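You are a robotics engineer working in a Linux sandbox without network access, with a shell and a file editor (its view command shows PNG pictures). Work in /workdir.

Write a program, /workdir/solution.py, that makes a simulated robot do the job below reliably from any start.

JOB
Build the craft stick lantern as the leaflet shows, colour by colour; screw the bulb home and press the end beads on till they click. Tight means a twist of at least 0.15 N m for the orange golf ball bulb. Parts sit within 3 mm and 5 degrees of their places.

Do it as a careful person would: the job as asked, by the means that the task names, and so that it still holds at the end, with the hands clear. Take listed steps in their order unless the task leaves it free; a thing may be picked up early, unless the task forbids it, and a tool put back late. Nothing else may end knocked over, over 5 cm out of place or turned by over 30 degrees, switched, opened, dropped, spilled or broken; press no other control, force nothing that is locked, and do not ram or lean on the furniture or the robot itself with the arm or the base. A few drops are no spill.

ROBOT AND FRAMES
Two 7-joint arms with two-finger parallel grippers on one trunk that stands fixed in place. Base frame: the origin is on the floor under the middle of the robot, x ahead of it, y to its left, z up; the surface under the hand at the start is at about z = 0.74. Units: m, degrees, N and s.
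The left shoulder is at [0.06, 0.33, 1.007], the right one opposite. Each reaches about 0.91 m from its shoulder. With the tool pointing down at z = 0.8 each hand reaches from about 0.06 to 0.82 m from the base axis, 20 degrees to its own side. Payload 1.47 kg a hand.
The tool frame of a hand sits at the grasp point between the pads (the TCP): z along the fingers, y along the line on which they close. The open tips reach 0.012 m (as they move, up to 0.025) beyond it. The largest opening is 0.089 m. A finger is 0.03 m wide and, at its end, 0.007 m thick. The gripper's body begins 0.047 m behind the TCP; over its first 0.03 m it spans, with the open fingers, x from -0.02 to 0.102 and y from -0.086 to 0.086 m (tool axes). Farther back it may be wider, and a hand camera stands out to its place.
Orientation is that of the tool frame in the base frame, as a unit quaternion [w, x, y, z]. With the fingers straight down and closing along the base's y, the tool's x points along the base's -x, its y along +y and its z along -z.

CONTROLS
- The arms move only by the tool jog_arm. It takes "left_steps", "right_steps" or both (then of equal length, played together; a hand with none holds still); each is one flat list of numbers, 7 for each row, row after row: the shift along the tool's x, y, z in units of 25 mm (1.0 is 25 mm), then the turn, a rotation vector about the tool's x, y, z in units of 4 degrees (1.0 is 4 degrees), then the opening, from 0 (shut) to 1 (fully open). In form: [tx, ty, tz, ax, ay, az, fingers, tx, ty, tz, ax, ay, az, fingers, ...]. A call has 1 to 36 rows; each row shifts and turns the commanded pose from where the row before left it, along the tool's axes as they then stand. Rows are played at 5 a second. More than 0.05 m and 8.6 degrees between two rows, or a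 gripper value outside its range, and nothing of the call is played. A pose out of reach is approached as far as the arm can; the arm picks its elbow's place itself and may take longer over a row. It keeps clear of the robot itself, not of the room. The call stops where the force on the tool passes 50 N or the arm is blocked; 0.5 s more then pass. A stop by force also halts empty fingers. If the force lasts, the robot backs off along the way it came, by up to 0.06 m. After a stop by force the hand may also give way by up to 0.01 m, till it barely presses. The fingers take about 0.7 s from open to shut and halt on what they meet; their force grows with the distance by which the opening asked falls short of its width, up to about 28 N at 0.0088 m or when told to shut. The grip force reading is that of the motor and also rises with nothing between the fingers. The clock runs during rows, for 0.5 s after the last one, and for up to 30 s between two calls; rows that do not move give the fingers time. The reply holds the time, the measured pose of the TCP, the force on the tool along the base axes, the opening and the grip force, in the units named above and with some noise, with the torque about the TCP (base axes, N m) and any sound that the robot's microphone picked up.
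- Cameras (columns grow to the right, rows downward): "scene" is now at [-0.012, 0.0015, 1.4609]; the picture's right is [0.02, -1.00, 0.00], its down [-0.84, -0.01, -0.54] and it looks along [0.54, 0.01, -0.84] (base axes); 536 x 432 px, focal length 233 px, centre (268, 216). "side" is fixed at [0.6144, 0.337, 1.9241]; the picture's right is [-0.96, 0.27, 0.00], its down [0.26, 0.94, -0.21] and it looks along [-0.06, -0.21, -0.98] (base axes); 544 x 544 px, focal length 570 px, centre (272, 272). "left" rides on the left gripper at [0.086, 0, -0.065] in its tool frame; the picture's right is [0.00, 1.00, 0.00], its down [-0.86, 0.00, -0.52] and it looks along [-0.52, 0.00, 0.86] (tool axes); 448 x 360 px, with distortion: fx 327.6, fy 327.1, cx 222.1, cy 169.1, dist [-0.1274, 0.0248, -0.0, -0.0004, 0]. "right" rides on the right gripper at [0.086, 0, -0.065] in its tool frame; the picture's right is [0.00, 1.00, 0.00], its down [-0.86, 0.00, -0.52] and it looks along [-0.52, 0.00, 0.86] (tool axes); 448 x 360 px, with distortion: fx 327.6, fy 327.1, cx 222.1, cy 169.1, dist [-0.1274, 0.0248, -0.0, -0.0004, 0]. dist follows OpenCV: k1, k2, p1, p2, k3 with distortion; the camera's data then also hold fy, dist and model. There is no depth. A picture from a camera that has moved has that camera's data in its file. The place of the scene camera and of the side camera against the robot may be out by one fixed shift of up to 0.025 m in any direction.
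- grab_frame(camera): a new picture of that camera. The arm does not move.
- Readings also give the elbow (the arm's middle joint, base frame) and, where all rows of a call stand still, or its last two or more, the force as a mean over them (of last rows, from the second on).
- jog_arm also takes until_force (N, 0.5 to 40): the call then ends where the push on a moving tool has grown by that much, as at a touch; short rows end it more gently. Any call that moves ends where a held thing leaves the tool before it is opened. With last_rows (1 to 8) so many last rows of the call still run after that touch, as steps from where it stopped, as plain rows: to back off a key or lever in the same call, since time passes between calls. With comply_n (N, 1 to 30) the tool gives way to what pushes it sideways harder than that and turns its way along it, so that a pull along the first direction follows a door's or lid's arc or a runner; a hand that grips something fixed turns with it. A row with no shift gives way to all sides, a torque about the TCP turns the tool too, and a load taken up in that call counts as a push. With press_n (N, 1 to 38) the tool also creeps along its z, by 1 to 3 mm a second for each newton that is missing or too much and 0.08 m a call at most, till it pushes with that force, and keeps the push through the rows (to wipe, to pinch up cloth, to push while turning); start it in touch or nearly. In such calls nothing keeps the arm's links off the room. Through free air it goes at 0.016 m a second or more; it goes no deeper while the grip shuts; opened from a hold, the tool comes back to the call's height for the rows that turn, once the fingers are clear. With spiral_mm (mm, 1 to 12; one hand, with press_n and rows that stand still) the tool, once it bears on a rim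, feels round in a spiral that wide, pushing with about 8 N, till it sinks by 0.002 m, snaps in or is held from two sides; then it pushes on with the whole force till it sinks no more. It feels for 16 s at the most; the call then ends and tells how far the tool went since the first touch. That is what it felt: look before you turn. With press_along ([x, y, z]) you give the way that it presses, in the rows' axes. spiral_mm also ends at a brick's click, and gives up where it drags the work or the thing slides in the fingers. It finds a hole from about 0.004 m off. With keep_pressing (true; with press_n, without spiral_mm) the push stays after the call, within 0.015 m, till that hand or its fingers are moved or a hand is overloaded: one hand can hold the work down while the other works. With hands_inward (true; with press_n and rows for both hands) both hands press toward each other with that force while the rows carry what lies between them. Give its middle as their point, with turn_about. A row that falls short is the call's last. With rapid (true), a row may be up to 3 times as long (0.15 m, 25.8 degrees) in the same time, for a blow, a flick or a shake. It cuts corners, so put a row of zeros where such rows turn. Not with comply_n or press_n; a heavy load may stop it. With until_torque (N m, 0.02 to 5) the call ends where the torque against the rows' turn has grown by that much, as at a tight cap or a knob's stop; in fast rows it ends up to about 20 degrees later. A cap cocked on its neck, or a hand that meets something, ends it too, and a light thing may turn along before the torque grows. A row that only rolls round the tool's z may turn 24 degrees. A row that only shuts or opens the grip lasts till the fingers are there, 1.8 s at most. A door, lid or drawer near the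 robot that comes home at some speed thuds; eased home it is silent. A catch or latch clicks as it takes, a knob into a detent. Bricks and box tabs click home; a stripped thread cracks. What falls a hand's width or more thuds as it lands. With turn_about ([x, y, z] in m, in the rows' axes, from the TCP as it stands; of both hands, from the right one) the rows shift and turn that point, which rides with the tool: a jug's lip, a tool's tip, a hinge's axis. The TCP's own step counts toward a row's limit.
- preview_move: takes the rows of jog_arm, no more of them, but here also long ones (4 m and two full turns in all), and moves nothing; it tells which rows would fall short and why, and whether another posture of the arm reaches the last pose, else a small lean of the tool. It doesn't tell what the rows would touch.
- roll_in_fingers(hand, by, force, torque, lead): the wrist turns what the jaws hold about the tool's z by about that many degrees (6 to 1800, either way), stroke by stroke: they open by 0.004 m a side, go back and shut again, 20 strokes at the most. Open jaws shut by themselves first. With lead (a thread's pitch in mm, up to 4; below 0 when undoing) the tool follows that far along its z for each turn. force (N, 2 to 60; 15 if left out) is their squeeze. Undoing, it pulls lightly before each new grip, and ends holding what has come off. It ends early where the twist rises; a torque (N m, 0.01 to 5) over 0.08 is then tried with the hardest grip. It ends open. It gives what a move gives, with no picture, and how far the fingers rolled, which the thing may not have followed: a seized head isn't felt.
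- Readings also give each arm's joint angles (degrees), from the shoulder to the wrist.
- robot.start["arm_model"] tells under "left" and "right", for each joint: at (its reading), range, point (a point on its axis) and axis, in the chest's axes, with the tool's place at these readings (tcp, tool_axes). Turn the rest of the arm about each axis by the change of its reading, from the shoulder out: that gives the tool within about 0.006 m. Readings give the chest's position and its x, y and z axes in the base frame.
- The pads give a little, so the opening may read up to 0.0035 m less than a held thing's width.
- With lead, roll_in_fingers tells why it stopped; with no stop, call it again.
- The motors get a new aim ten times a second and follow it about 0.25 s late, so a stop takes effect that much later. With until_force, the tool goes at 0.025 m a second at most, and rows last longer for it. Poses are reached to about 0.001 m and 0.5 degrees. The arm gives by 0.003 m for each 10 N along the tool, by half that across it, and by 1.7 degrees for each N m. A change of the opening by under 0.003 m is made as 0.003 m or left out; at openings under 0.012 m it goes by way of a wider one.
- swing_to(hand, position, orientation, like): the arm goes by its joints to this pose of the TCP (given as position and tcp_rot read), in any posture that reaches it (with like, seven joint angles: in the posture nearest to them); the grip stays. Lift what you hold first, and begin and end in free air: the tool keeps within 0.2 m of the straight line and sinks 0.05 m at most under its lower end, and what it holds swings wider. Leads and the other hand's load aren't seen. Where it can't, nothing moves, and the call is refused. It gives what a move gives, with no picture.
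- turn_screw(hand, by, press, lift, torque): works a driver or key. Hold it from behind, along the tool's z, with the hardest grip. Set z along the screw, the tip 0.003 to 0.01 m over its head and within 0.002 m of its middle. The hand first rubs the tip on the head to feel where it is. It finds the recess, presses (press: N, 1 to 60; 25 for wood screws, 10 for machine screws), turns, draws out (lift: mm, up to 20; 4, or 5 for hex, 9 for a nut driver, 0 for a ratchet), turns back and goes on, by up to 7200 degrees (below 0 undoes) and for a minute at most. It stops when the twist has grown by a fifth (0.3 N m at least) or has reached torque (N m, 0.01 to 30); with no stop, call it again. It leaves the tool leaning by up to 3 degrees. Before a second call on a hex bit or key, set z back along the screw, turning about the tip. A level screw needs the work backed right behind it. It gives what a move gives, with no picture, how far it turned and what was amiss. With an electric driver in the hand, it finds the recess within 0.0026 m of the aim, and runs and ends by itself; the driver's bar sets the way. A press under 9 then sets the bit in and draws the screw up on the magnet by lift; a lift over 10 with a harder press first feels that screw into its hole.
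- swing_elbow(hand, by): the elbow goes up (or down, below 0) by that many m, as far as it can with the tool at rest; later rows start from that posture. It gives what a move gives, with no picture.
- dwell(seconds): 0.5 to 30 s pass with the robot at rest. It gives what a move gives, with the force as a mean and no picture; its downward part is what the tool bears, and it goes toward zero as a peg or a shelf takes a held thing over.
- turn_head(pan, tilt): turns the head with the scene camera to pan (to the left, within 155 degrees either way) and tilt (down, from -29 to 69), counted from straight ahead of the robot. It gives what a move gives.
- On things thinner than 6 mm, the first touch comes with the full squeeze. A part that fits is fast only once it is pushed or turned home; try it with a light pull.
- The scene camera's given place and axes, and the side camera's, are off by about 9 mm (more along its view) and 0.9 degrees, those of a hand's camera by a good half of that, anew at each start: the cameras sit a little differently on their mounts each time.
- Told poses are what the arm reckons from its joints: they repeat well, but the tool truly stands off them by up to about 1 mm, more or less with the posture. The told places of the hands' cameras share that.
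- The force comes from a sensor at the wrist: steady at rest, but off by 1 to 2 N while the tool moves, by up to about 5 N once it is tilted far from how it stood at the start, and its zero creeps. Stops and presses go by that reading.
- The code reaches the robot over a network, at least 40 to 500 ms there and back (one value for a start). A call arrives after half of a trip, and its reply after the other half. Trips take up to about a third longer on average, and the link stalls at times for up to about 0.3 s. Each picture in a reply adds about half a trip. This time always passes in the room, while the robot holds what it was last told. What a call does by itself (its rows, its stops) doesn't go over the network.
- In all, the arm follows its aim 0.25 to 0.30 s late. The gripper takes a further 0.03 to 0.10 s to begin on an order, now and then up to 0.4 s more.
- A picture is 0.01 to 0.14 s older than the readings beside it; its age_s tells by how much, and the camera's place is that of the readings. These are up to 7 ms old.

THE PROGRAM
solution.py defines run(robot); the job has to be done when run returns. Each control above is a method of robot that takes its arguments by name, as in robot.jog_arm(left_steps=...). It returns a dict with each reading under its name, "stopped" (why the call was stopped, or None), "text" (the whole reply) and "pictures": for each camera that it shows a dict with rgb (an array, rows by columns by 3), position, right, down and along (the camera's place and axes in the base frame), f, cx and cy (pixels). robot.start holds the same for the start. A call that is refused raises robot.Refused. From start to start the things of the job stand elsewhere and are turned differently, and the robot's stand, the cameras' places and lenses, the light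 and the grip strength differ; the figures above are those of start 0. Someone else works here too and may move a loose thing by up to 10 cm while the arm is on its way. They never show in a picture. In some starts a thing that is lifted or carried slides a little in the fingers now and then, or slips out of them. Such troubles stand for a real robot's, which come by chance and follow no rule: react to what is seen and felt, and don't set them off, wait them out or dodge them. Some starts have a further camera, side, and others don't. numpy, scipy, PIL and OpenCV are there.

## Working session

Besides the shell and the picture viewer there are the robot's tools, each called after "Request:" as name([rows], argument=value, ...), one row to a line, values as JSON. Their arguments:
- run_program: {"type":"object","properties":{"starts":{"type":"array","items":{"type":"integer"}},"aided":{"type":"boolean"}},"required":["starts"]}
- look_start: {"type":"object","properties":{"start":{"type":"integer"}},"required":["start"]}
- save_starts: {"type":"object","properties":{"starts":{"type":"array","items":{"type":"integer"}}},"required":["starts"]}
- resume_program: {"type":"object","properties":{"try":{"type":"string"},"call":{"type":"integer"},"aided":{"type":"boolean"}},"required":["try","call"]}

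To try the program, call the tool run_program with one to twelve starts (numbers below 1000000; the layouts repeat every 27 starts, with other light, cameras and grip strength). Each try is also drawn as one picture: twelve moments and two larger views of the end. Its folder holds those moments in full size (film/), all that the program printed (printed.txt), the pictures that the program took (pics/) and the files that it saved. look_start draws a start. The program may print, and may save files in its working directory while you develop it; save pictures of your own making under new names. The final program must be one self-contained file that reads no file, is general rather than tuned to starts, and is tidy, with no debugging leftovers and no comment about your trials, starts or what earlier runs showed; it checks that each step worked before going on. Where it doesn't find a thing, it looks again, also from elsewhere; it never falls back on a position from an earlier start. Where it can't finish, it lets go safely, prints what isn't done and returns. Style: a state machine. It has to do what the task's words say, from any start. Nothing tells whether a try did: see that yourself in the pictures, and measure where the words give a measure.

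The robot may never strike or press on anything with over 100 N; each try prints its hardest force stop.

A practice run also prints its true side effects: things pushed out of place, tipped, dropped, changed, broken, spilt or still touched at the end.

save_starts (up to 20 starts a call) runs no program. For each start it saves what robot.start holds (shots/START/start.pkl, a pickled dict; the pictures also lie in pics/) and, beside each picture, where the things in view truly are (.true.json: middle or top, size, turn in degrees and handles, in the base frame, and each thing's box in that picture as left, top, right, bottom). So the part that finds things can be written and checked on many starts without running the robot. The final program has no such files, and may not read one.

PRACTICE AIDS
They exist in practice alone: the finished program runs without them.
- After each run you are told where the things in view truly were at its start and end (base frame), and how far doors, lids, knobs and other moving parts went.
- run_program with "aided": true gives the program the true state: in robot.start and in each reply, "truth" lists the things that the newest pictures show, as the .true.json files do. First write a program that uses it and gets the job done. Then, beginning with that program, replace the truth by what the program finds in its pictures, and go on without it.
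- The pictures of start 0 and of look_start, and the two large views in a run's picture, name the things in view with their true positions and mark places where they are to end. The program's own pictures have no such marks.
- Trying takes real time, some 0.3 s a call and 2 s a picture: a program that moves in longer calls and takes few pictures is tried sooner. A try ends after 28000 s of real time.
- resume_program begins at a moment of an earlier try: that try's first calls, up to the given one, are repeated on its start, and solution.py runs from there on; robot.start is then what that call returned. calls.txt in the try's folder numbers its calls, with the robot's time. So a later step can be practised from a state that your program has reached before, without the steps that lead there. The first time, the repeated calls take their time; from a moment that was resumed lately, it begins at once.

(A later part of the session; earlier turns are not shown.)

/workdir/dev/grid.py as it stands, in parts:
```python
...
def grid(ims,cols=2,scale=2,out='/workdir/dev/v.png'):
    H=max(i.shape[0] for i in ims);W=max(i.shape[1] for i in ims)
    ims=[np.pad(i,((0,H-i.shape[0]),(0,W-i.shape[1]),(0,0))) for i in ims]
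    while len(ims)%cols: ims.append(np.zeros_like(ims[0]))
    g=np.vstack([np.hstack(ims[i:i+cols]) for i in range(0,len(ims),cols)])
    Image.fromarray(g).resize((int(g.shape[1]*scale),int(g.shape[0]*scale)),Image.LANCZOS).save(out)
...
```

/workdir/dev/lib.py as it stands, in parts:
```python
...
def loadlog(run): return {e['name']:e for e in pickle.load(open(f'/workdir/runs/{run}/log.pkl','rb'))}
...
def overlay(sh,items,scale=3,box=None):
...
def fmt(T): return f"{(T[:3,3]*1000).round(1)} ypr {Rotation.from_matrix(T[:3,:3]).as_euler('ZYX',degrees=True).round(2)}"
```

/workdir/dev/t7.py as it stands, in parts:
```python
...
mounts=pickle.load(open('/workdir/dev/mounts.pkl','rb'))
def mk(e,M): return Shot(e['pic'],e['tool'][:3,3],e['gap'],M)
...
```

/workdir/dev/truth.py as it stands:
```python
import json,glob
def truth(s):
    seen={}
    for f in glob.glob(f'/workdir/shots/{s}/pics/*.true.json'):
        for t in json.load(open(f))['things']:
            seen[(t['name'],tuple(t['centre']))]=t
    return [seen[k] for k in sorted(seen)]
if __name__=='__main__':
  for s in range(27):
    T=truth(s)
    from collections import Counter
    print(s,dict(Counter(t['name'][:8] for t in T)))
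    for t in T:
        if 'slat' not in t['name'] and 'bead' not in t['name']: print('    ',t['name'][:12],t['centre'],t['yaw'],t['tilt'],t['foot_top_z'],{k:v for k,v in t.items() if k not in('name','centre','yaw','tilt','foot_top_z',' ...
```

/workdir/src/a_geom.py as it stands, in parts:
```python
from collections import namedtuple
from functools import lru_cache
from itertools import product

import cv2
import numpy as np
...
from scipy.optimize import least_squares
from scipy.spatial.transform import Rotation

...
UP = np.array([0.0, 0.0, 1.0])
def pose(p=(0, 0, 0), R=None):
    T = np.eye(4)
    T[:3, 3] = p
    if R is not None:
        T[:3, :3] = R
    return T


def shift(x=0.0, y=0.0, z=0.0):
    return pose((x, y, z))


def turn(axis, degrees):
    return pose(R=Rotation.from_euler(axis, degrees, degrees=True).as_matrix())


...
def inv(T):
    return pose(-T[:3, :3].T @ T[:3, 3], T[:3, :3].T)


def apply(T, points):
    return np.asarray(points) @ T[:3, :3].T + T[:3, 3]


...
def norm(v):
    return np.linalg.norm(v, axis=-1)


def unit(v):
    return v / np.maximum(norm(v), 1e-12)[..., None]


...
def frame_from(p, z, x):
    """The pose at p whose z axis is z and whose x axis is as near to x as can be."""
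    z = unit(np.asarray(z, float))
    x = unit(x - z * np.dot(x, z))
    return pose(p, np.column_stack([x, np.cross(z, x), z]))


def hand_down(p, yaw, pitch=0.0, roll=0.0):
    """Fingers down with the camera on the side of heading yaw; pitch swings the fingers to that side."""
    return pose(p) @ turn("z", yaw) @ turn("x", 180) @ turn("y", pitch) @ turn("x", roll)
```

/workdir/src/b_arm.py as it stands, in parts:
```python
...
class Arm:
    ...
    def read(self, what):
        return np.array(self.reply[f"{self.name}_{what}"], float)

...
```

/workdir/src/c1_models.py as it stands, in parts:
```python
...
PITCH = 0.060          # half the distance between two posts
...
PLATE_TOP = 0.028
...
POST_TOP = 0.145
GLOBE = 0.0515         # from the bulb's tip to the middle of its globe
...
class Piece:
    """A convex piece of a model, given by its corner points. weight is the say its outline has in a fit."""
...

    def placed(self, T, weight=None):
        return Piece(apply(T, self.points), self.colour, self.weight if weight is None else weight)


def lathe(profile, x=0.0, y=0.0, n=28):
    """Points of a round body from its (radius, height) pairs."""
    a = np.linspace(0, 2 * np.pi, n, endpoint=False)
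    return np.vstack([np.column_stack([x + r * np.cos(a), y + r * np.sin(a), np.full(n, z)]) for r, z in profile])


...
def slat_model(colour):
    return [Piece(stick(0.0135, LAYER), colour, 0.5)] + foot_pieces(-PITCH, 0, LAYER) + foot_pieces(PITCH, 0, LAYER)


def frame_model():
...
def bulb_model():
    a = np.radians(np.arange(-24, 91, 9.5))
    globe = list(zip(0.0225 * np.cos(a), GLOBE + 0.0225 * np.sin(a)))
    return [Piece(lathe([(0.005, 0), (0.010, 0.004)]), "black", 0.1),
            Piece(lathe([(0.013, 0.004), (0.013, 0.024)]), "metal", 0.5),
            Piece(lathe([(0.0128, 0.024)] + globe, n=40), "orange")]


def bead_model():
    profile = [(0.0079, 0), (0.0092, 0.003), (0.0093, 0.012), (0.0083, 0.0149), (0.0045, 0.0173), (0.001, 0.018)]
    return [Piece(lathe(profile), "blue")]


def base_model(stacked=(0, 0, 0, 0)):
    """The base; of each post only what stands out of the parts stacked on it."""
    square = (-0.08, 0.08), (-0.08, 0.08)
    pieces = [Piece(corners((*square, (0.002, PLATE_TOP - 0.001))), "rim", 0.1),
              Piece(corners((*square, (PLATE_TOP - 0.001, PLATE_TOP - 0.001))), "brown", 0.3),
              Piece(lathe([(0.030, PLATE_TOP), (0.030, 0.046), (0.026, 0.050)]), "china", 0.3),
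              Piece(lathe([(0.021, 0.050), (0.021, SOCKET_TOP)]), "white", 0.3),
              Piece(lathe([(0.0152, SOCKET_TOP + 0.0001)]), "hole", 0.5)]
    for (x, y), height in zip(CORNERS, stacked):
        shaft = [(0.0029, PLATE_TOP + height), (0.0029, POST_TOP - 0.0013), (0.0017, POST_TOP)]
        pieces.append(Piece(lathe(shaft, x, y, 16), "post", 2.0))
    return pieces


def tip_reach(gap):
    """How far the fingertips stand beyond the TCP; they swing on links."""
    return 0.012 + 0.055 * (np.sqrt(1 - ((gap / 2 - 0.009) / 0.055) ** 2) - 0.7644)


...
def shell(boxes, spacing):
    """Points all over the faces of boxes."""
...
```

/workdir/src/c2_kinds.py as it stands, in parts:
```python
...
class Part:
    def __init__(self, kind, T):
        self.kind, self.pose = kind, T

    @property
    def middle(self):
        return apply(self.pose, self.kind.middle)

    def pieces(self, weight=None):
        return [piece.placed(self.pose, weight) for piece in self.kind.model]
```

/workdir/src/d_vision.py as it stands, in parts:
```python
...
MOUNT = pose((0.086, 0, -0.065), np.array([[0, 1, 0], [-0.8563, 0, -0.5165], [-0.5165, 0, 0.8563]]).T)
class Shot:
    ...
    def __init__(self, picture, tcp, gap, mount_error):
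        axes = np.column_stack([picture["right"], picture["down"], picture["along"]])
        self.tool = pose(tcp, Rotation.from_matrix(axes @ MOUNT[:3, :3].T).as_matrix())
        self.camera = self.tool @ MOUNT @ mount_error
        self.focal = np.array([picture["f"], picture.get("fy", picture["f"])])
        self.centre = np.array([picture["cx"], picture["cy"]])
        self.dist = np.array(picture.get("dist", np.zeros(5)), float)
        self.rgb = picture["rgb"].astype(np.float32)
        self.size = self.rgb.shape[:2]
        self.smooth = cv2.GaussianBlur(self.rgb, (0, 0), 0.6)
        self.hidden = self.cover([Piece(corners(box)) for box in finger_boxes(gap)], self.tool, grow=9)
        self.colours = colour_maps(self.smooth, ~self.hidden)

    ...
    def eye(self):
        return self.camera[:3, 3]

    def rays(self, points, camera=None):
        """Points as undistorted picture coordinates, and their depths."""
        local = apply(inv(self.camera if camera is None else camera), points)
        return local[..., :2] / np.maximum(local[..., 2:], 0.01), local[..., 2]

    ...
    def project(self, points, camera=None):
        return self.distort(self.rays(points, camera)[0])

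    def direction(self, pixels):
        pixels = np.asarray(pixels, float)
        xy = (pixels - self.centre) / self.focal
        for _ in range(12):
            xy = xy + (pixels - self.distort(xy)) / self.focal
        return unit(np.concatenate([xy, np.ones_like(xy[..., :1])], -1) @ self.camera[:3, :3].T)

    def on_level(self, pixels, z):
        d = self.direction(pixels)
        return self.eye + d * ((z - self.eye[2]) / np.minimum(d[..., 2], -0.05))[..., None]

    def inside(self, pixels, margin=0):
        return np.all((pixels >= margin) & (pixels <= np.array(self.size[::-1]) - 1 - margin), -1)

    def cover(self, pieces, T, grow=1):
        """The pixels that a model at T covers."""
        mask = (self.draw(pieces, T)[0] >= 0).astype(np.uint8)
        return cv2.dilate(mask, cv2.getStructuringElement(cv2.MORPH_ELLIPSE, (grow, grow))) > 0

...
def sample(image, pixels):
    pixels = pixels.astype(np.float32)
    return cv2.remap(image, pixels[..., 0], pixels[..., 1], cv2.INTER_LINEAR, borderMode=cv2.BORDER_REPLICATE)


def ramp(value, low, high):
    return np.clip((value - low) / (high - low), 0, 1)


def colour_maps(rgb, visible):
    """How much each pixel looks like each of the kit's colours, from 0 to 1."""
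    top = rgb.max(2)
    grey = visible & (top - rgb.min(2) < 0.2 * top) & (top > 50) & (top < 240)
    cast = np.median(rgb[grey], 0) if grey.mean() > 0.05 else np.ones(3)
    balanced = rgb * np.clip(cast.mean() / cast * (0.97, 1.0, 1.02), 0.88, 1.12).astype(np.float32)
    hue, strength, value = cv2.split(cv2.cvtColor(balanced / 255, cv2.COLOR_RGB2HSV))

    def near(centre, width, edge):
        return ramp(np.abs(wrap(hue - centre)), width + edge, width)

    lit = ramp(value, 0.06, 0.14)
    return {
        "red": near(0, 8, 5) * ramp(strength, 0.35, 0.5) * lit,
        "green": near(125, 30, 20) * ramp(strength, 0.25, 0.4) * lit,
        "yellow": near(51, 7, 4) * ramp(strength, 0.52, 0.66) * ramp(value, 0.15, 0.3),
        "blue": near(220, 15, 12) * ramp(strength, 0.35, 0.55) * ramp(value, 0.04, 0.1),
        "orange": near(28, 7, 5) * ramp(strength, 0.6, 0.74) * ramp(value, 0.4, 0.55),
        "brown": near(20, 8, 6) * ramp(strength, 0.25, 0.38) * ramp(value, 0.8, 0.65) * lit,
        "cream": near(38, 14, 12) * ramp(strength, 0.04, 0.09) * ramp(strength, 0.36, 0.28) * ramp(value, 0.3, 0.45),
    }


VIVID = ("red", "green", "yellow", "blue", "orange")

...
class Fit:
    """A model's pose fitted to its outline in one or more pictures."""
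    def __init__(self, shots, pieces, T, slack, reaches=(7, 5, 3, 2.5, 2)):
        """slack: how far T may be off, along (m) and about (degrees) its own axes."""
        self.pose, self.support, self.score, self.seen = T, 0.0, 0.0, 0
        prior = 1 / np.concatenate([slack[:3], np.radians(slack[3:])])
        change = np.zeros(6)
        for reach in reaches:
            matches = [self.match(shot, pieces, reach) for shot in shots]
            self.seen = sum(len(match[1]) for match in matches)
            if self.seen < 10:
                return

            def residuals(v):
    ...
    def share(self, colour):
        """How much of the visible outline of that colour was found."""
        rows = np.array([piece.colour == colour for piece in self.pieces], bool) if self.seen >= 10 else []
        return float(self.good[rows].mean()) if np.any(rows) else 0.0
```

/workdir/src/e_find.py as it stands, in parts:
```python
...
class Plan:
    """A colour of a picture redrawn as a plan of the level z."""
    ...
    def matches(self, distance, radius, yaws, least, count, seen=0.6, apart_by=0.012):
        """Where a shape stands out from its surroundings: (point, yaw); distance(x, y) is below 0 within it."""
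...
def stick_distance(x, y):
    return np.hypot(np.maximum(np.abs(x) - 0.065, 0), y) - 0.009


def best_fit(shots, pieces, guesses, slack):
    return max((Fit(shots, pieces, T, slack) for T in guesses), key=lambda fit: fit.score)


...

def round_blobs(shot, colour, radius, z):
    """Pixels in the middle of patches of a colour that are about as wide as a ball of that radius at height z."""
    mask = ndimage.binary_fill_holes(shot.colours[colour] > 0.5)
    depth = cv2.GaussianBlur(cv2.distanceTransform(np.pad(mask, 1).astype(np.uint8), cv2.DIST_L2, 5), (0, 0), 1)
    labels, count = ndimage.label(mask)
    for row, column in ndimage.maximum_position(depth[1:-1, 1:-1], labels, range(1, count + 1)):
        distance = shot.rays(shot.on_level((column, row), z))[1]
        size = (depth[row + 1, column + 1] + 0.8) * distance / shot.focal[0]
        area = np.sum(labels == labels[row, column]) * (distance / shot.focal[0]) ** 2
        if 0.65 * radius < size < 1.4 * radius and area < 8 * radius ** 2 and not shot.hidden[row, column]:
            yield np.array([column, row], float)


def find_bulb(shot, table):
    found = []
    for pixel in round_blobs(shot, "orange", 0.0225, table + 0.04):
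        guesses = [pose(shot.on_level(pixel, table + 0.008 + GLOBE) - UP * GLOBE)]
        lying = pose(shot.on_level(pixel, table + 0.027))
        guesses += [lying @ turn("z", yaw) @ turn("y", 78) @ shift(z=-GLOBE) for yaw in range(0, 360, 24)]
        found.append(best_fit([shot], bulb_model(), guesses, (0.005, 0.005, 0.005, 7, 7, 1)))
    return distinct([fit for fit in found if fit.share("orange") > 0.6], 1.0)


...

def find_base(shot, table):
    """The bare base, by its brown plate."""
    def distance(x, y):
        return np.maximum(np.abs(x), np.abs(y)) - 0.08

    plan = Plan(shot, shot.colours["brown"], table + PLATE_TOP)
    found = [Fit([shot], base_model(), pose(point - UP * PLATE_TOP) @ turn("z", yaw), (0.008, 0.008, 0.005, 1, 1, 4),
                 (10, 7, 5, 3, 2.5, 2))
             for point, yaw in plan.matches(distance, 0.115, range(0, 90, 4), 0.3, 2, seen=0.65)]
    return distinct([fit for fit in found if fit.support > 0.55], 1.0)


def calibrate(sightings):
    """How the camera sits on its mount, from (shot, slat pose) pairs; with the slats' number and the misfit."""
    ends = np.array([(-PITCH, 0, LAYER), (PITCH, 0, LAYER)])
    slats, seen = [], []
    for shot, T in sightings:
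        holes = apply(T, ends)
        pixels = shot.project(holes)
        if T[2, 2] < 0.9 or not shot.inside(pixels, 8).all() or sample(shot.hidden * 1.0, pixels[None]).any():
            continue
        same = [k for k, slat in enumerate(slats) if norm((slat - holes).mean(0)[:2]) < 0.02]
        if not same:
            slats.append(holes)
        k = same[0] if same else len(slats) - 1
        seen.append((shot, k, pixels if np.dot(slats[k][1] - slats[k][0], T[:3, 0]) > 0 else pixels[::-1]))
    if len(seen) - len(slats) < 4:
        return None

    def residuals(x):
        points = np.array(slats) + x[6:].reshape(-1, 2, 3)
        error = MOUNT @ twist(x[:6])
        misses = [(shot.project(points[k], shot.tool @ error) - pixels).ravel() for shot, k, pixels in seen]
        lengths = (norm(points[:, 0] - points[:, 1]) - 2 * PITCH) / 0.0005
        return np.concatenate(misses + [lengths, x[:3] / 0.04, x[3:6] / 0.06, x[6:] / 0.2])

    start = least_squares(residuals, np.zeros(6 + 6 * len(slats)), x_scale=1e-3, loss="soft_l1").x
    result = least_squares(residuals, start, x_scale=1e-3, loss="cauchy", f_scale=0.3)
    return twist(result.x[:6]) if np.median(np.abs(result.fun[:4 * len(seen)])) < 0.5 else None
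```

View /workdir/dev/v.png

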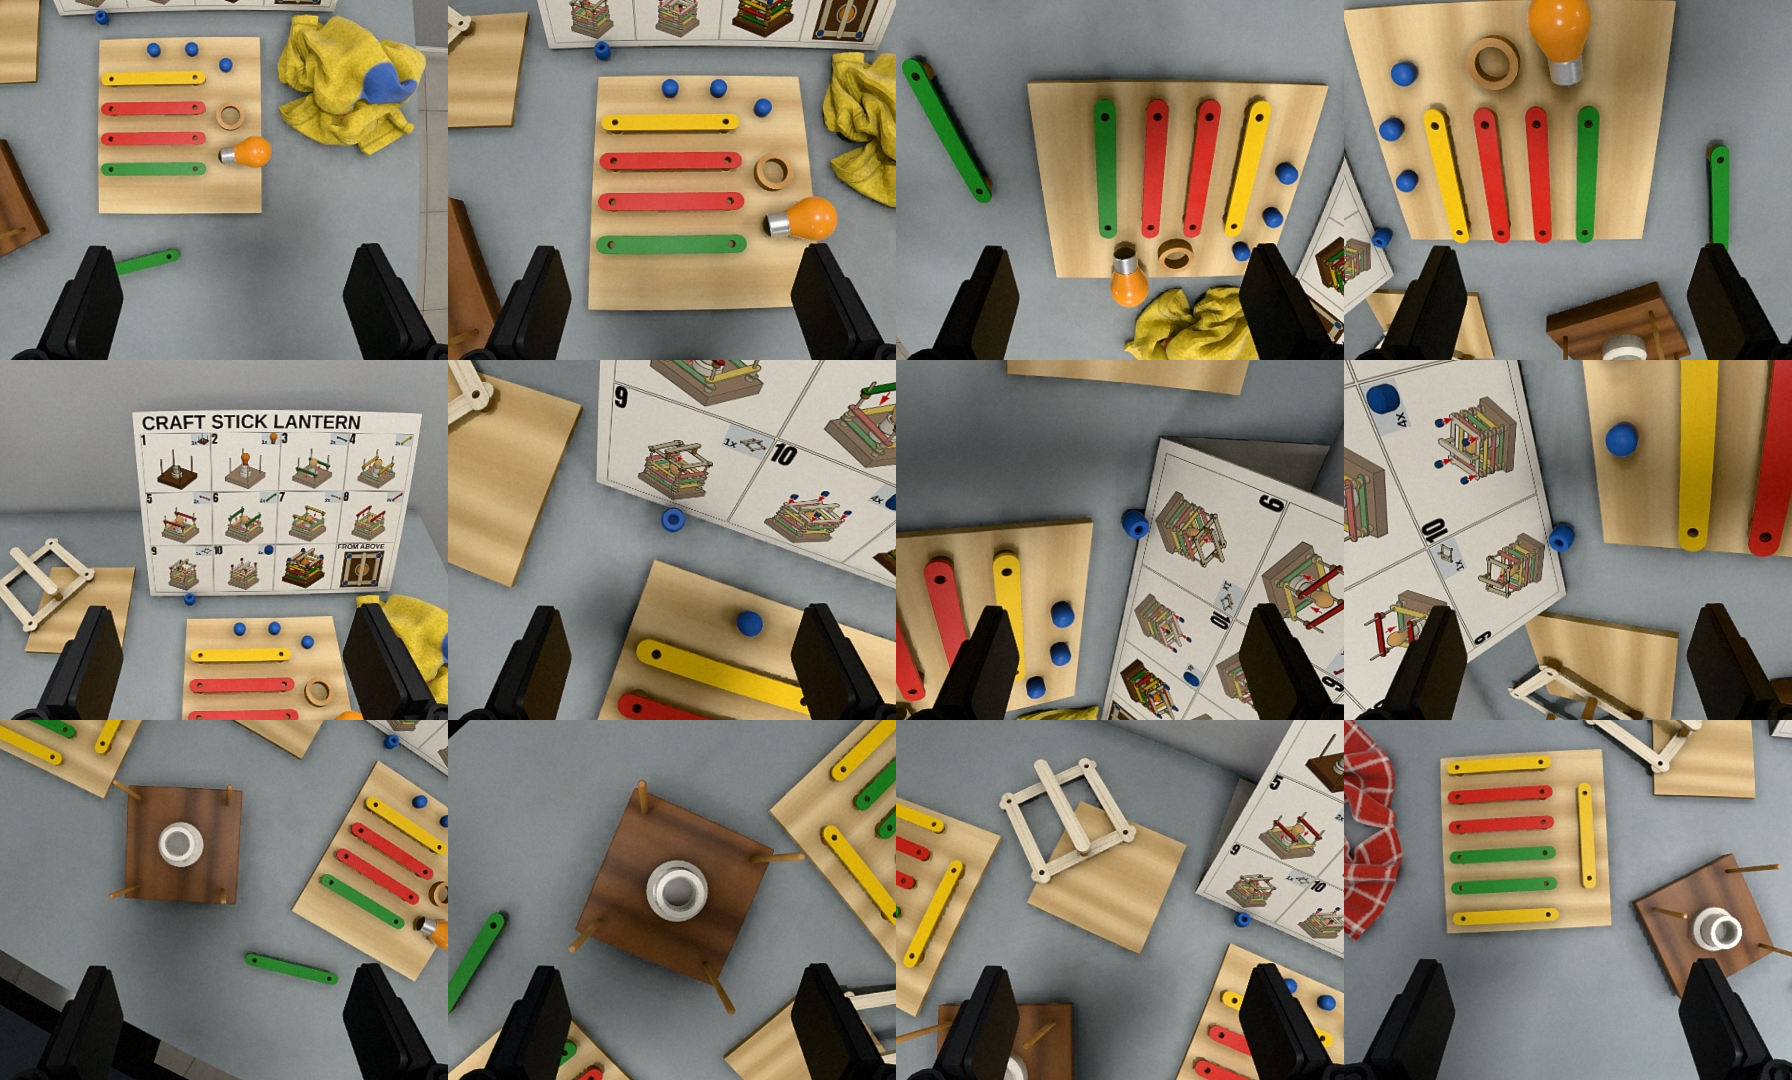

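```bash
cd /workdir && cat > dev/t10.py <<'E'
exec(open('/workdir/dev/t7.py').read().split("if __name__")[0])
import time
model=bead_model()+[Piece(lathe([(0.0035,-0.0001)]),'hole',0.3)]
def guesses(m):
    Rs=[np.eye(4),turn('x',180)]+[turn('z',y)@turn('y',90) for y in range(0,360,30)]
    return [pose(m)@R@shift(z=-0.009) for R in Rs]
def dark(shots,T):
    out=[]
    for sh in shots:
        c=-np.dot(unit(sh.eye-T[:3,3]),T[:3,2])
        if c>0.25:
            a,b=(sample(sh.smooth[...,2],sh.project(apply(T,lathe([(r,0) for r in rs])))[None]).mean() for rs in ((0.0015,0.0027),(0.0052,0.0062)))
            out.append(round(float(a/b),2))
    return out
ims=[]
for s in (1,9,23,26):
    L=loadlog(f'015_start{s}')
    beads=[t for t in truth(s) if 'bead' in t['name']]
    for t in beads:
        c=np.array(t['centre'])
        best=None
        for k in range(3):
            shots=[mk(L[f'bead{k}_{j}'],mounts[s,'right']) for j in range(3) if f'bead{k}_{j}' in L]
            shots=[sh for sh in shots if sh.inside(sh.project(c),25) and not sh.hidden[tuple(sh.project(c).astype(int)[::-1])]]
            if shots and (best is None or len(shots)>len(best)): best=shots
        if not best: continue
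        shots=best
        t0=time.time()
        m=apply(Fit(shots,model[:1],pose(c-UP*0.009),(0.004,0.004,0.004,1,1,1)).pose,(0,0,0.009))
        fits=[Fit(shots,model[:1],T,(0.002,0.002,0.002,6,1,1),(3,2.5,2)) for T in guesses(m)]
        sc=[f.score for f in fits]; k=2+int(np.argmax(sc[2:]))
        print(s,t['centre'],t['tilt'],len(shots),'up %.3f inv %.3f'%tuple(sc[:2]),dark(shots,fits[1].pose),'lying %.3f'%sc[k],(k-2)*30,dark(shots,fits[k].pose),'rms',[round(float(np.sqrt(np.mean(np.minimum(f.misses**2,1.5)))),2) for f in (fits[0],fits[1],fits[k])],'%.1fs'%(time.time()-t0))
        b=fits[int(np.argmax(sc))]
        ims+= [overlay(sh,[(model,b.pose)],4,80) for sh in shots]+[np.zeros((160,160,3),np.uint8)]*(3-len(shots))
grid(ims,9,1)
E
python dev/t10.py
```

```text
1 [0.734, -0.15, 0.757] 0 3 up 0.567 inv 0.559 [1.08, 1.08, 1.06] lying 0.383 60 [1.07] rms [0.21, 0.23, 0.71] 0.1s
9 [0.834, -0.108, 0.749] 180 3 up 0.472 inv 0.472 [0.54, 0.38, 0.49] lying 0.360 240 [] rms [0.41, 0.43, 0.72] 0.1s
23 [0.785, -0.268, 0.749] 180 3 up 0.350 inv 0.350 [0.56, 0.44, 0.52] lying 0.247 210 [] rms [0.61, 0.61, 0.88] 0.1s
26 [0.721, -0.187, 0.757] 0 1 up 0.409 inv 0.417 [1.09] lying 0.360 270 [] rms [0.28, 0.24, 0.45] 0.1s
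```

```bash
cd /workdir && python - <<'E'
import sys; sys.path.insert(0,'dev')
from truth import truth
for s in range(27):
    print(s,[(t['centre'],t['tilt'],t['yaw']) for t in truth(s) if 'bead' in t['name'] and t['tilt']>5], len([t for t in truth(s) if 'bead' in t['name']]))
E
python - <<'E'
import cv2
im=cv2.imread('/workdir/dev/v.png'); print(im.shape)
E
df -h /workdir | tail -1; du -sh runs
```

```text
0 [] 1
1 [] 1
2 [] 1
3 [] 1
4 [] 1
5 [] 1
6 [] 1
7 [] 1
8 [] 1
9 [([0.834, -0.108, 0.749], 180, -13.0)] 1
10 [] 1
11 [] 1
12 [] 1
13 [] 1
14 [] 1
15 [] 1
16 [] 1
17 [] 1
18 [] 1
19 [] 1
20 [] 1
21 [] 1
22 [] 1
23 [([0.785, -0.268, 0.749], 180, 35.0)] 1
24 [] 1
25 [] 1
26 [] 1
(320, 1440, 3)
/dev/vda        252G  1.8G   80G   3% /
229M	runs
```

View /workdir/dev/v.png

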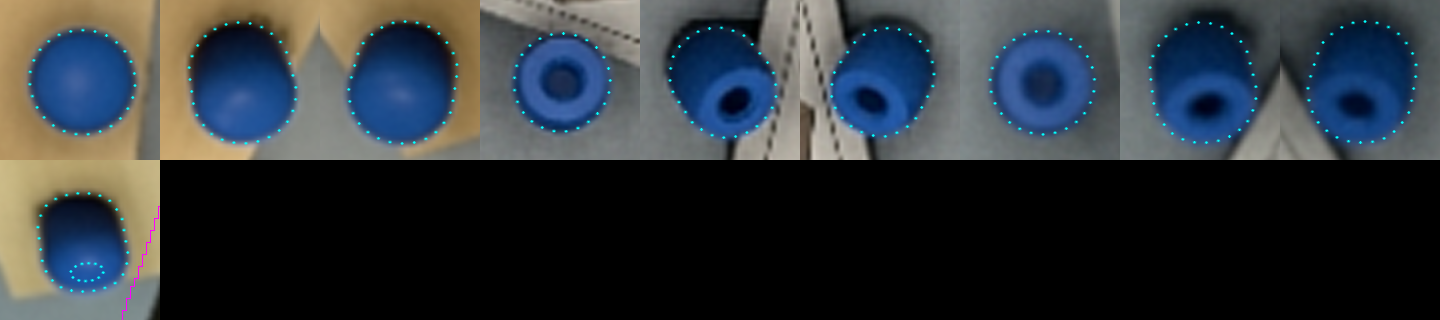

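```bash
cd /workdir && git init -q 2>/dev/null; printf 'runs\nshots\npics\nstart0\n*.png\n*.pkl\n' > .gitignore; git add -A >/dev/null 2>&1; git -c user.name=a -c user.email=a@b commit -qm "before world" 2>&1 | tail -1
git mv src/c1_models.py src/c_models.py; git rm -q --cached src/c2_kinds.py; rm src/c2_kinds.py
python - <<'E'
import re
s=open('/workdir/src/a_geom.py').read()
s=s.replace("from collections import namedtuple\nfrom functools import lru_cache\nfrom itertools import product\n","from collections import namedtuple\nfrom copy import copy\nfrom functools import lru_cache\nfrom itertools import product\n")
s=s.replace("from scipy.spatial.transform import Rotation","from scipy.spatial import cKDTree\nfrom scipy.spatial.transform import Rotation")
open('/workdir/src/a_geom.py','w').write(s)

s=open('/workdir/src/c_models.py').read()
s=s.replace('''    def placed(self, T, weight=None):
        return Piece(apply(T, self.points), self.colour, self.weight if weight is None else weight)
''','''    def placed(self, T, share=1.0):
        return Piece(apply(T, self.points), self.colour, self.weight * share)
''')
s=s.replace('''def base_model(stacked=(0, 0, 0, 0)):
    """The base; of each post only what stands out of the parts stacked on it."""''','''def base_model(stacked=(PLATE_TOP,) * 4):
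    """The base; of each post only what stands out above the height to which it is stacked."""''')
s=s.replace('''        shaft = [(0.0029, PLATE_TOP + height), (0.0029, POST_TOP - 0.0013), (0.0017, POST_TOP)]
        pieces.append(Piece(lathe(shaft, x, y, 16), "post", 2.0))
''','''        if height < POST_TOP:
            shaft = [(0.0029, height), (0.0029, POST_TOP - 0.0013), (0.0017, POST_TOP)]
            pieces.append(Piece(lathe(shaft, x, y, 16), "post", 2.0))
''')
open('/workdir/src/c_models.py','w').write(s)

s=open('/workdir/src/d_vision.py').read()
s=s.replace('''        self.camera = self.tool @ MOUNT @ mount_error
''','''        self.remount(mount_error)
''')
s=s.replace('''    @property
    def eye(self):''','''    def remount(self, mount_error):
        self.camera = self.tool @ MOUNT @ mount_error

    def without(self, pieces, grow=5):
        """The same picture with whatever these pieces cover left out."""
        shot = copy(self)
        shot.hidden = self.hidden | self.cover(pieces, np.eye(4), grow)
        return shot

    def shows(self, points, margin=4):
        """Which of the points are in the picture and not hidden."""
        pixels = self.project(points)
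        columns, rows = np.clip(np.round(pixels).astype(int), 0, np.array(self.size[::-1]) - 1).T
        return self.inside(pixels, margin) & ~self.hidden[rows, columns].T & (self.rays(points)[1] > 0.03)

    @property
    def eye(self):''')
s=s.replace('''        "cream": near(38, 14, 12) * ramp(strength, 0.04, 0.09) * ramp(strength, 0.36, 0.28) * ramp(value, 0.3, 0.45),
''','''        "cream": near(38, 14, 12) * ramp(strength, 0.04, 0.09) * ramp(strength, 0.36, 0.28) * ramp(value, 0.3, 0.45),
        "grey": ramp(strength, 0.24, 0.16) * lit,
        "board": near(39, 6, 3) * ramp(strength, 0.16, 0.24) * ramp(strength, 0.68, 0.6) * lit,
        "coloured": ramp(strength, 0.25, 0.35) * lit,
''')
s=s.replace('''        self.pose, self.support, self.score, self.seen = T, 0.0, 0.0, 0
''','''        self.shots, self.pose, self.support, self.score, self.seen = shots, T, 0.0, 0.0, 0
''')
open('/workdir/src/d_vision.py','w').write(s)

s=open('/workdir/src/e_find.py').read()
a=s.index('def best_fit'); b=s.index('def round_blobs')
s=s[:a]+s[b:]
a=s.index('def find_bulb'); b=s.index('def find_base')
s=s[:a]+s[b:]
s=s.replace('''    """Pixels in the middle of patches of a colour that are about as wide as a ball of that radius at height z."""''','''    """The middles of patches of a colour that are about as wide as a ball of that radius at height z."""''')
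s=s.replace('''            yield np.array([column, row], float)
''','''            yield shot.on_level((column, row), z)
''')
a=s.index('def find_base'); b=s.index('def calibrate')
s=s[:a]+'''def plate_spots(shot, table):
    """Rough poses of the bare base, by its brown plate."""
    def distance(x, y):
        return np.maximum(np.abs(x), np.abs(y)) - 0.08

    plan = Plan(shot, shot.colours["brown"], table + PLATE_TOP)
    return [pose(point - UP * PLATE_TOP) @ turn("z", yaw)
            for point, yaw in plan.matches(distance, 0.115, range(0, 90, 4), 0.3, 2, seen=0.65)]


'''+s[b:]
s=s.replace('''    """How the camera sits on its mount, from (shot, slat pose) pairs; with the slats' number and the misfit."""''','''    """How the camera sits on its mount, from the holes of slats seen from several sides: (shot, pose) pairs."""''')
s=s.replace('''        if T[2, 2] < 0.9 or not shot.inside(pixels, 8).all() or sample(shot.hidden * 1.0, pixels[None]).any():''','''        if T[2, 2] < 0.9 or not shot.shows(holes, 8).all():''')
s+='''

def triangulate(shots, pixels):
    """Where the rays of two pictures come closest, and by how much they miss."""
    a, b = (shot.direction(p) for shot, p in zip(shots, pixels))
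    across = np.cross(a, b)
    between = shots[1].eye - shots[0].eye
    depth = np.sum(np.cross(between, b) * across, 1) / np.maximum(np.sum(across ** 2, 1), 1e-9)
    return shots[0].eye + a * depth[:, None], np.abs(unit(across) @ between)


def find_leaflet(shots, table):
    """The standing leaflet from two pictures side by side: the pose of its foot's middle, its width and its top."""
    greys = [cv2.cvtColor(shot.rgb.astype(np.uint8), cv2.COLOR_RGB2GRAY) for shot in shots]
    sift = cv2.SIFT_create(contrastThreshold=0.02)
    (first, a), (second, b) = (sift.detectAndCompute(grey, (~shot.hidden).astype(np.uint8))
                               for grey, shot in zip(greys, shots))
    if min(len(first), len(second)) < 30:
        return None
    pairs = [best for best, other in cv2.BFMatcher().knnMatch(a, b, 2) if best.distance < 0.8 * other.distance]
    if len(pairs) < 30:
        return None
    points, miss = triangulate(shots, ([first[m.queryIdx].pt for m in pairs], [second[m.trainIdx].pt for m in pairs]))
    points = points[(miss < 0.003) & (points[:, 2] > table + 0.015) & (norm(points - shots[0].eye) < 0.9)]
    if len(points) < 30:
        return None
    trios = points[np.random.default_rng(0).integers(len(points), size=(300, 3))]
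    normals = unit(np.cross(trios[:, 1] - trios[:, 0], trios[:, 2] - trios[:, 0]))
    near = np.abs(np.sum((points - trios[:, :1]) * normals[:, None], 2)) < 0.004
    points = points[near[np.argmax(near.sum(1) * (np.abs(normals[:, 2]) < 0.8) * (norm(normals) > 0.5))]]
    if len(points) < 30:
        return None
    middle = points.mean(0)
    normal = np.linalg.svd(points - middle, full_matrices=False)[2][2]
    normal *= np.sign(np.dot(normal, shots[0].eye - middle))
    sheet = frame_from(middle, normal, np.cross(UP, normal))
    sheet = sheet @ shift(y=(table - middle[2]) / sheet[2, 1])
    (left, _, _), (right, top, _) = np.percentile(apply(inv(sheet), points), (0.5, 99.5), axis=0)
    return sheet @ shift(x=(left + right) / 2), right - left + 0.03, top + 0.015
'''
open('/workdir/src/e_find.py','w').write(s)
E
cat > src/f_kinds.py <<'E'


# ---------------------------------------------------------------- how each kind of part is found, held and put down

# tool: the hand's pose in the part's axes; exact: whether the part can be mounted from this grasp
Grasp = namedtuple("Grasp", "tool width cost exact")


def grasp(at, pitch, width, depth, cost, exact=False, aside=0.0, lean=0.0):
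    """The hand comes from the z side of at; the pads meet its origin depth from their tips, aside from their middle."""
    tool = at @ hand_down((0, 0, 0), 0, pitch, lean) @ shift(-aside, 0, depth - tip_reach(width))
    return Grasp(tool, width, cost, exact)


def stick_grasp(at, pitch, cost, exact=False, room=0.011, width=0.018, lean=0.0):
    """A grasp on a flat stick, as deep as the room under it allows."""
    a = np.radians(abs(pitch))
    depth = min(0.012, (room - 0.015 * np.sin(a) - 0.022 * np.sin(np.radians(abs(lean)))) / np.cos(a))
    return grasp(at, pitch, width, max(depth, 0.002), cost + (pitch / 25) ** 2 + (pitch < 0) * 0.3, exact, lean=lean)


class Kind:
    """What parts of one sort have in common. Their axes: z up when mounted, origin in the middle underneath."""

    round = False
    looks = 2                 # close pictures that it takes to tell how a part lies
    engage = 0.012            # how far it has to be down its posts before it may be let go
    release_tilts = (0,)
    release_drop = 0.003

    def __init__(self, name, colour, model, anchor):
        self.name, self.colour, self.model, self.anchor = name, colour, model, UP * anchor
        self.hull = shell([list(zip(piece.points.min(0), piece.points.max(0))) for piece in model
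                           if piece.colour != "hole"], 0.015)
        self.grasps = self.list_grasps()

    def find(self, shot, table):
        """Fits of the parts of this kind that a picture shows."""
        fits = [self.identify([shot], point, yaw, table) for point, yaw in self.spots(shot, table)]
        return sorted(filter(self.believes, fits), key=lambda fit: -fit.score)

    def identify(self, shots, point, yaw, table, known=()):
        """The best fit among the ways in which a part can lie at the point."""
        ray = shots[0].project(point)
        guesses = [pose(shots[0].on_level(ray, table + height)) @ turn("z", yaw) @ way @ pose(-self.anchor)
                   for height, way in self.ways()]
        return max((Fit(shots, self.model, T, self.slack) for T in [*known, *guesses]), key=self.merit)

    def merit(self, fit):
        return fit.score

    def twins(self, T, step=15):
        """The poses in which the part takes up the same room as at T."""
        if not self.round:
            return [T, T @ turn("z", 180)]
        if abs(T[2, 2]) < 0.95:
            T, step = frame_from(T[:3, 3], T[:3, 2], UP), 180
        return [T @ turn("z", spin) for spin in range(0, 360, step)]

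    def rests(self):
        """The ways to put it down on a floor at z = 0."""
        return [turn("z", yaw) for yaw in range(0, 180, 30)]


class Slat(Kind):
    slack = (0.005, 0.005, 0.005, 2, 4, 4)

    def __init__(self, colour):
        super().__init__(f"{colour} slat", colour, slat_model(colour), 0.014)

    def spots(self, shot, table):
        plan = Plan(shot, shot.colours[self.colour], table + 0.018)
        return plan.matches(stick_distance, 0.075, range(0, 180, 5), 0.25, 8, seen=0.7)

    def ways(self):
        return [(0.020, np.eye(4)), (0.005, turn("x", 180)), (0.013, turn("x", 95)), (0.013, turn("x", -95))]

    def believes(self, fit):
        return fit.seen > 50 and fit.share(self.colour) > 0.6 and fit.support > 0.6

    def list_grasps(self):
        pitches = range(-30, 31, 10)
        grasps = [stick_grasp(shift(-0.006, 0, 0.014), pitch, 0, True) for pitch in pitches]
        grasps += [stick_grasp(shift(x, 0, 0.014), pitch, 1 + abs(lean) / 6, lean=lean)
                   for x in (-0.05, -0.028, 0.015, 0.045) for pitch in pitches for lean in (0, -12, 12)]
        grasps += [stick_grasp(shift(x, 0, 0.006) @ turn("x", 180), pitch, x > 0, room=0.0045, width=0.016)
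                   for x in (-PITCH, PITCH) for pitch in (0, -15, 15, 30)]
        grasps += [stick_grasp(shift(x, 0, 0.014) @ turn("x", roll), pitch, x > 0, room=0.005, width=0.002)
                   for x in (-0.034, 0.034) for roll in (-90, 90) for pitch in (0, -15, 15, 30)]
        return grasps


class Frame(Kind):
    slack = (0.005, 0.005, 0.005, 3, 3, 4)

    def __init__(self):
        super().__init__("handle frame", "cream", frame_model(), 0.016)

    def spots(self, shot, table):
        def distance(x, y):
            return np.minimum(stick_distance(x, np.abs(y) - PITCH), stick_distance(y, np.abs(x) - PITCH))

        return Plan(shot, shot.colours["cream"], table + 0.021).matches(distance, 0.1, range(0, 90, 4), 0.25, 2, 0.7)

    def ways(self):
        return [(0.021, np.eye(4)), (0.021, turn("z", 90))]

    def believes(self, fit):
        return fit.seen > 150 and fit.support > 0.5 and fit.share("hole") > 0.4

    def list_grasps(self):
        grasps = [stick_grasp(shift(x, 0, 0.047), pitch, abs(x) * 30, True, room=0.024)
                  for x in (0, -0.025) for pitch in range(-20, 51, 10)]
        sticks = [shift(x, y, 0.016) for x in (-0.025, 0) for y in (-PITCH, PITCH)]
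        sticks += [turn("z", 90) @ shift(x, y, 0.014) for x in (-0.031, 0.028) for y in (-PITCH, PITCH)]
        return grasps + [stick_grasp(at, pitch, 1, room=0.012) for at in sticks for pitch in range(0, 51, 10)]


class Bulb(Kind):
    round = True
    looks = 3
    slack = (0.005, 0.005, 0.005, 7, 7, 1)

    def __init__(self):
        super().__init__("bulb", "orange", bulb_model(), GLOBE)

    def spots(self, shot, table):
        return [(point, 0) for point in round_blobs(shot, "orange", 0.0225, table + 0.04)]

    def ways(self):
        return [(0.008 + GLOBE, np.eye(4))] + [(0.027, turn("z", yaw) @ turn("y", 78)) for yaw in range(0, 360, 24)]

    def believes(self, fit):
        return fit.seen > 20 and fit.share("orange") > 0.6

    def list_grasps(self):
        return [grasp(shift(z=GLOBE), angle, 0.045, 0.018 if abs(angle) < 20 else 0.012, min(abs(angle), 60) / 25,
                      abs(angle) <= 50) for angle in range(-120, 121, 10)]

    def rests(self):
        return [shift(z=0.0225) @ turn("z", yaw) @ turn("y", 75) @ shift(z=-GLOBE) for yaw in range(0, 360, 30)]


class Bead(Kind):
    round = True
    looks = 3
    slack = (0.004, 0.004, 0.004, 6, 1, 1)
    engage = 0.007
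    release_tilts = (0, -15, 15)
    release_drop = 0.008

    def __init__(self):
        super().__init__("bead", "blue", bead_model(), 0.009)

    def spots(self, shot, table):
        return [(point, 0) for point in round_blobs(shot, "blue", 0.0095, table + 0.014)]

    def ways(self):
        lying = [turn("z", yaw) @ turn("y", 90) for yaw in range(0, 360, 30)]
        return [(0.014, way) for way in [np.eye(4), turn("x", 180)] + lying]

    def believes(self, fit):
        return fit.support > 0.4

    def merit(self, fit):
        """The outline tells the axis; the dark hole tells which end is which."""
        merit = fit.score + 0.02 * (fit.pose[2, 2] > 0.9)
        for shot, (z, sign) in product(fit.shots, ((0, -1), (0.017, 1))):
            facing = sign * np.dot(unit(shot.eye - fit.pose[:3, 3]), fit.pose[:3, 2])
            hole, rim = (apply(fit.pose, lathe([(r, z), (r + 0.001, z)])) for r in (0.0016, 0.0052))
            if facing > 0.2 and shot.shows(hole).all():
                inner, outer = (sample(shot.smooth[..., 2], shot.project(ring)[None]).mean() for ring in (hole, rim))
                merit += sign * 0.2 * min(facing, 0.6) * np.clip(inner / max(outer, 1) - 0.8, -0.3, 0.1)
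        return merit

    def list_grasps(self):
        return [grasp(shift(z=0.008), angle, 0.019, 0.0045, abs(aside) * 100 + min(abs(angle), 40) / 30,
                      abs(angle) <= 30, aside)
                for angle in range(-170, 181, 10) for aside in (0, -0.006, 0.006, -0.0105, 0.0105)]

    def rests(self):
        lying = [shift(z=0.0095) @ turn("z", yaw) @ turn("y", 90) @ shift(z=-0.009) for yaw in range(0, 360, 30)]
        return [np.eye(4)] + lying


SLATS = {colour: Slat(colour) for colour in ("green", "yellow", "red")}
FRAME, BULB, BEAD = Frame(), Bulb(), Bead()


class Part:
    def __init__(self, kind, T):
        self.kind, self.pose = kind, T

    @property
    def middle(self):
        return apply(self.pose, self.kind.anchor)

    def pieces(self, share=1.0):
        return [piece.placed(self.pose, share) for piece in self.kind.model]

    def moved(self, T):
        return Part(self.kind, T @ self.pose)
E
cat > dev/t11.py <<'E'
exec(open('/workdir/dev/t7.py').read().split("if __name__")[0])
import time
ims=[]
for s in (1,9,23,26):
    L=loadlog(f'015_start{s}'); M=mounts[s,'right']
    t0=time.time()
    r=find_leaflet([mk(L[k],M) for k in ('leaf0','leaf1')],0.74)
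    T,w,h=r; print(s,fmt(T),round(w,3),round(h,3),time.time()-t0)
    for k in ('leaf0','right1','bead0_0','bead0_1'):
        if k not in L: ims.append(np.zeros((360,448,3),np.uint8)); continue
        sh=mk(L[k],M); im=sh.rgb.astype(np.uint8).copy()
        P=np.array([(-w/2,0,0),(w/2,0,0),(w/2,h,0),(-w/2,h,0),(-w/2,0,0)])
        P=np.vstack([np.linspace(a,b,40) for a,b in zip(P,P[1:])])
        for u in sh.project(apply(T,P)): cv2.circle(im,tuple(np.round(u).astype(int)),1,(255,0,255),-1)
        ims.append(im)
grid(ims,4,0.9)
E
python dev/t11.py
```

```text
bash: line 69: git: command not foundbash: git: command not found
bash: git: command not found
Traceback (most recent call last):
  File "<stdin>", line 7, in <module>
FileNotFoundError: [Errno 2] No such file or directory: '/workdir/src/c_models.py'
Traceback (most recent call last):
  File "/workdir/dev/t11.py", line 7, in <module>
    r=find_leaflet([mk(L[k],M) for k in ('leaf0','leaf1')],0.74)
      ^^^^^^^^^^^^
NameError: name 'find_leaflet' is not defined
```

View /workdir/dev/v.png

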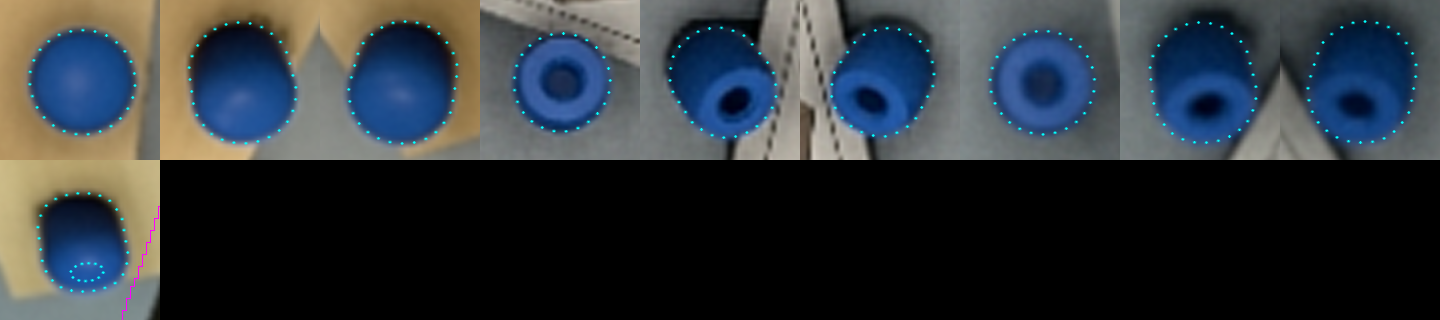

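```bash
cd /workdir && rm -f .gitignore && mkdir -p bak && cp -r src bak/src0 && mv src/c1_models.py src/c_models.py && head -12 src/a_geom.py
python - <<'E'
s=open('/workdir/src/c_models.py').read()
s=s.replace('''    def placed(self, T, weight=None):
        return Piece(apply(T, self.points), self.colour, self.weight if weight is None else weight)
''','''    def placed(self, T, share=1.0):
        return Piece(apply(T, self.points), self.colour, self.weight * share)
''')
s=s.replace('''def base_model(stacked=(0, 0, 0, 0)):
    """The base; of each post only what stands out of the parts stacked on it."""''','''def base_model(stacked=(PLATE_TOP,) * 4):
    """The base; of each post only what stands out above the height to which it is stacked."""''')
s=s.replace('''        shaft = [(0.0029, PLATE_TOP + height), (0.0029, POST_TOP - 0.0013), (0.0017, POST_TOP)]
        pieces.append(Piece(lathe(shaft, x, y, 16), "post", 2.0))
''','''        if height < POST_TOP:
            shaft = [(0.0029, height), (0.0029, POST_TOP - 0.0013), (0.0017, POST_TOP)]
            pieces.append(Piece(lathe(shaft, x, y, 16), "post", 2.0))
''')
open('/workdir/src/c_models.py','w').write(s)

s=open('/workdir/src/d_vision.py').read()
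s=s.replace('''        self.camera = self.tool @ MOUNT @ mount_error
''','''        self.remount(mount_error)
''')
s=s.replace('''    @property
    def eye(self):''','''    def remount(self, mount_error):
        self.camera = self.tool @ MOUNT @ mount_error

    def without(self, pieces, grow=5):
        """The same picture with whatever these pieces cover left out."""
        shot = copy(self)
        shot.hidden = self.hidden | self.cover(pieces, np.eye(4), grow)
        return shot

    def shows(self, points, margin=4):
        """Which of the points are in the picture and not hidden."""
        pixels = self.project(points)
        columns, rows = np.clip(np.round(pixels).astype(int), 0, np.array(self.size[::-1]) - 1).T
        return self.inside(pixels, margin) & ~self.hidden[rows, columns].T & (self.rays(points)[1] > 0.03)

    @property
    def eye(self):''')
s=s.replace('''        "cream": near(38, 14, 12) * ramp(strength, 0.04, 0.09) * ramp(strength, 0.36, 0.28) * ramp(value, 0.3, 0.45),
''','''        "cream": near(38, 14, 12) * ramp(strength, 0.04, 0.09) * ramp(strength, 0.36, 0.28) * ramp(value, 0.3, 0.45),
        "grey": ramp(strength, 0.24, 0.16) * lit,
        "board": near(39, 6, 3) * ramp(strength, 0.16, 0.24) * ramp(strength, 0.68, 0.6) * lit,
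        "coloured": ramp(strength, 0.25, 0.35) * lit,
''')
s=s.replace('''        self.pose, self.support, self.score, self.seen = T, 0.0, 0.0, 0
''','''        self.shots, self.pose, self.support, self.score, self.seen = shots, T, 0.0, 0.0, 0
''')
open('/workdir/src/d_vision.py','w').write(s)

s=open('/workdir/src/e_find.py').read()
a=s.index('def best_fit'); b=s.index('def round_blobs')
s=s[:a]+s[b:]
a=s.index('def find_bulb'); b=s.index('def find_base')
s=s[:a]+s[b:]
s=s.replace('''    """Pixels in the middle of patches of a colour that are about as wide as a ball of that radius at height z."""''','''    """The middles of patches of a colour that are about as wide as a ball of that radius at height z."""''')
s=s.replace('''            yield np.array([column, row], float)
''','''            yield shot.on_level((column, row), z)
''')
a=s.index('def find_base'); b=s.index('def calibrate')
s=s[:a]+'''def plate_spots(shot, table):
    """Rough poses of the bare base, by its brown plate."""
    def distance(x, y):
        return np.maximum(np.abs(x), np.abs(y)) - 0.08

    plan = Plan(shot, shot.colours["brown"], table + PLATE_TOP)
    return [pose(point - UP * PLATE_TOP) @ turn("z", yaw)
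            for point, yaw in plan.matches(distance, 0.115, range(0, 90, 4), 0.3, 2, seen=0.65)]


'''+s[b:]
s=s.replace('''    """How the camera sits on its mount, from (shot, slat pose) pairs; with the slats' number and the misfit."""''','''    """How the camera sits on its mount, from the holes of slats seen from several sides: (shot, pose) pairs."""''')
s=s.replace('''        if T[2, 2] < 0.9 or not shot.inside(pixels, 8).all() or sample(shot.hidden * 1.0, pixels[None]).any():''','''        if T[2, 2] < 0.9 or not shot.shows(holes, 8).all():''')
s+='''

def triangulate(shots, pixels):
    """Where the rays of two pictures come closest, and by how much they miss."""
    a, b = (shot.direction(p) for shot, p in zip(shots, pixels))
    across = np.cross(a, b)
    between = shots[1].eye - shots[0].eye
    depth = np.sum(np.cross(between, b) * across, 1) / np.maximum(np.sum(across ** 2, 1), 1e-9)
    return shots[0].eye + a * depth[:, None], np.abs(unit(across) @ between)


def find_leaflet(shots, table):
    """The standing leaflet from two pictures side by side: the pose of its foot's middle, its width and its top."""
    greys = [cv2.cvtColor(shot.rgb.astype(np.uint8), cv2.COLOR_RGB2GRAY) for shot in shots]
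    sift = cv2.SIFT_create(contrastThreshold=0.02)
    (first, a), (second, b) = (sift.detectAndCompute(grey, (~shot.hidden).astype(np.uint8))
                               for grey, shot in zip(greys, shots))
    if min(len(first), len(second)) < 30:
        return None
    pairs = [best for best, other in cv2.BFMatcher().knnMatch(a, b, 2) if best.distance < 0.8 * other.distance]
    if len(pairs) < 30:
        return None
    points, miss = triangulate(shots, ([first[m.queryIdx].pt for m in pairs], [second[m.trainIdx].pt for m in pairs]))
    points = points[(miss < 0.003) & (points[:, 2] > table + 0.015) & (norm(points - shots[0].eye) < 0.9)]
    if len(points) < 30:
        return None
    trios = points[np.random.default_rng(0).integers(len(points), size=(300, 3))]
    normals = unit(np.cross(trios[:, 1] - trios[:, 0], trios[:, 2] - trios[:, 0]))
    near = np.abs(np.sum((points - trios[:, :1]) * normals[:, None], 2)) < 0.004
    points = points[near[np.argmax(near.sum(1) * (np.abs(normals[:, 2]) < 0.8) * (norm(normals) > 0.5))]]
    if len(points) < 30:
        return None
    middle = points.mean(0)
    normal = np.linalg.svd(points - middle, full_matrices=False)[2][2]
    normal *= np.sign(np.dot(normal, shots[0].eye - middle))
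    sheet = frame_from(middle, normal, np.cross(UP, normal))
    sheet = sheet @ shift(y=(table - middle[2]) / sheet[2, 1])
    (left, _, _), (right, top, _) = np.percentile(apply(inv(sheet), points), (0.5, 99.5), axis=0)
    return sheet @ shift(x=(left + right) / 2), right - left + 0.03, top + 0.015
'''
open('/workdir/src/e_find.py','w').write(s)
E
python dev/t11.py
```

```text
from collections import namedtuple
from copy import copy
from functools import lru_cache
from itertools import product

import cv2
import numpy as np
from scipy import ndimage
from scipy.optimize import least_squares
from scipy.spatial import cKDTree
from scipy.spatial.transform import Rotation

1 [ 805.6 -300.4  740. ] ypr [-89.51   0.    59.82] 0.438 0.313 0.20601487159729004
9 [ 840.8 -236.2  740. ] ypr [-90.35   0.    60.25] 0.417 0.317 0.18056297302246094
23 [ 797.  -376.2  740. ] ypr [-89.9    0.    60.01] 0.424 0.317 0.18937444686889648
26 [ 800.6 -282.1  740. ] ypr [-90.14   0.    60.01] 0.434 0.316 0.17287325859069824
```

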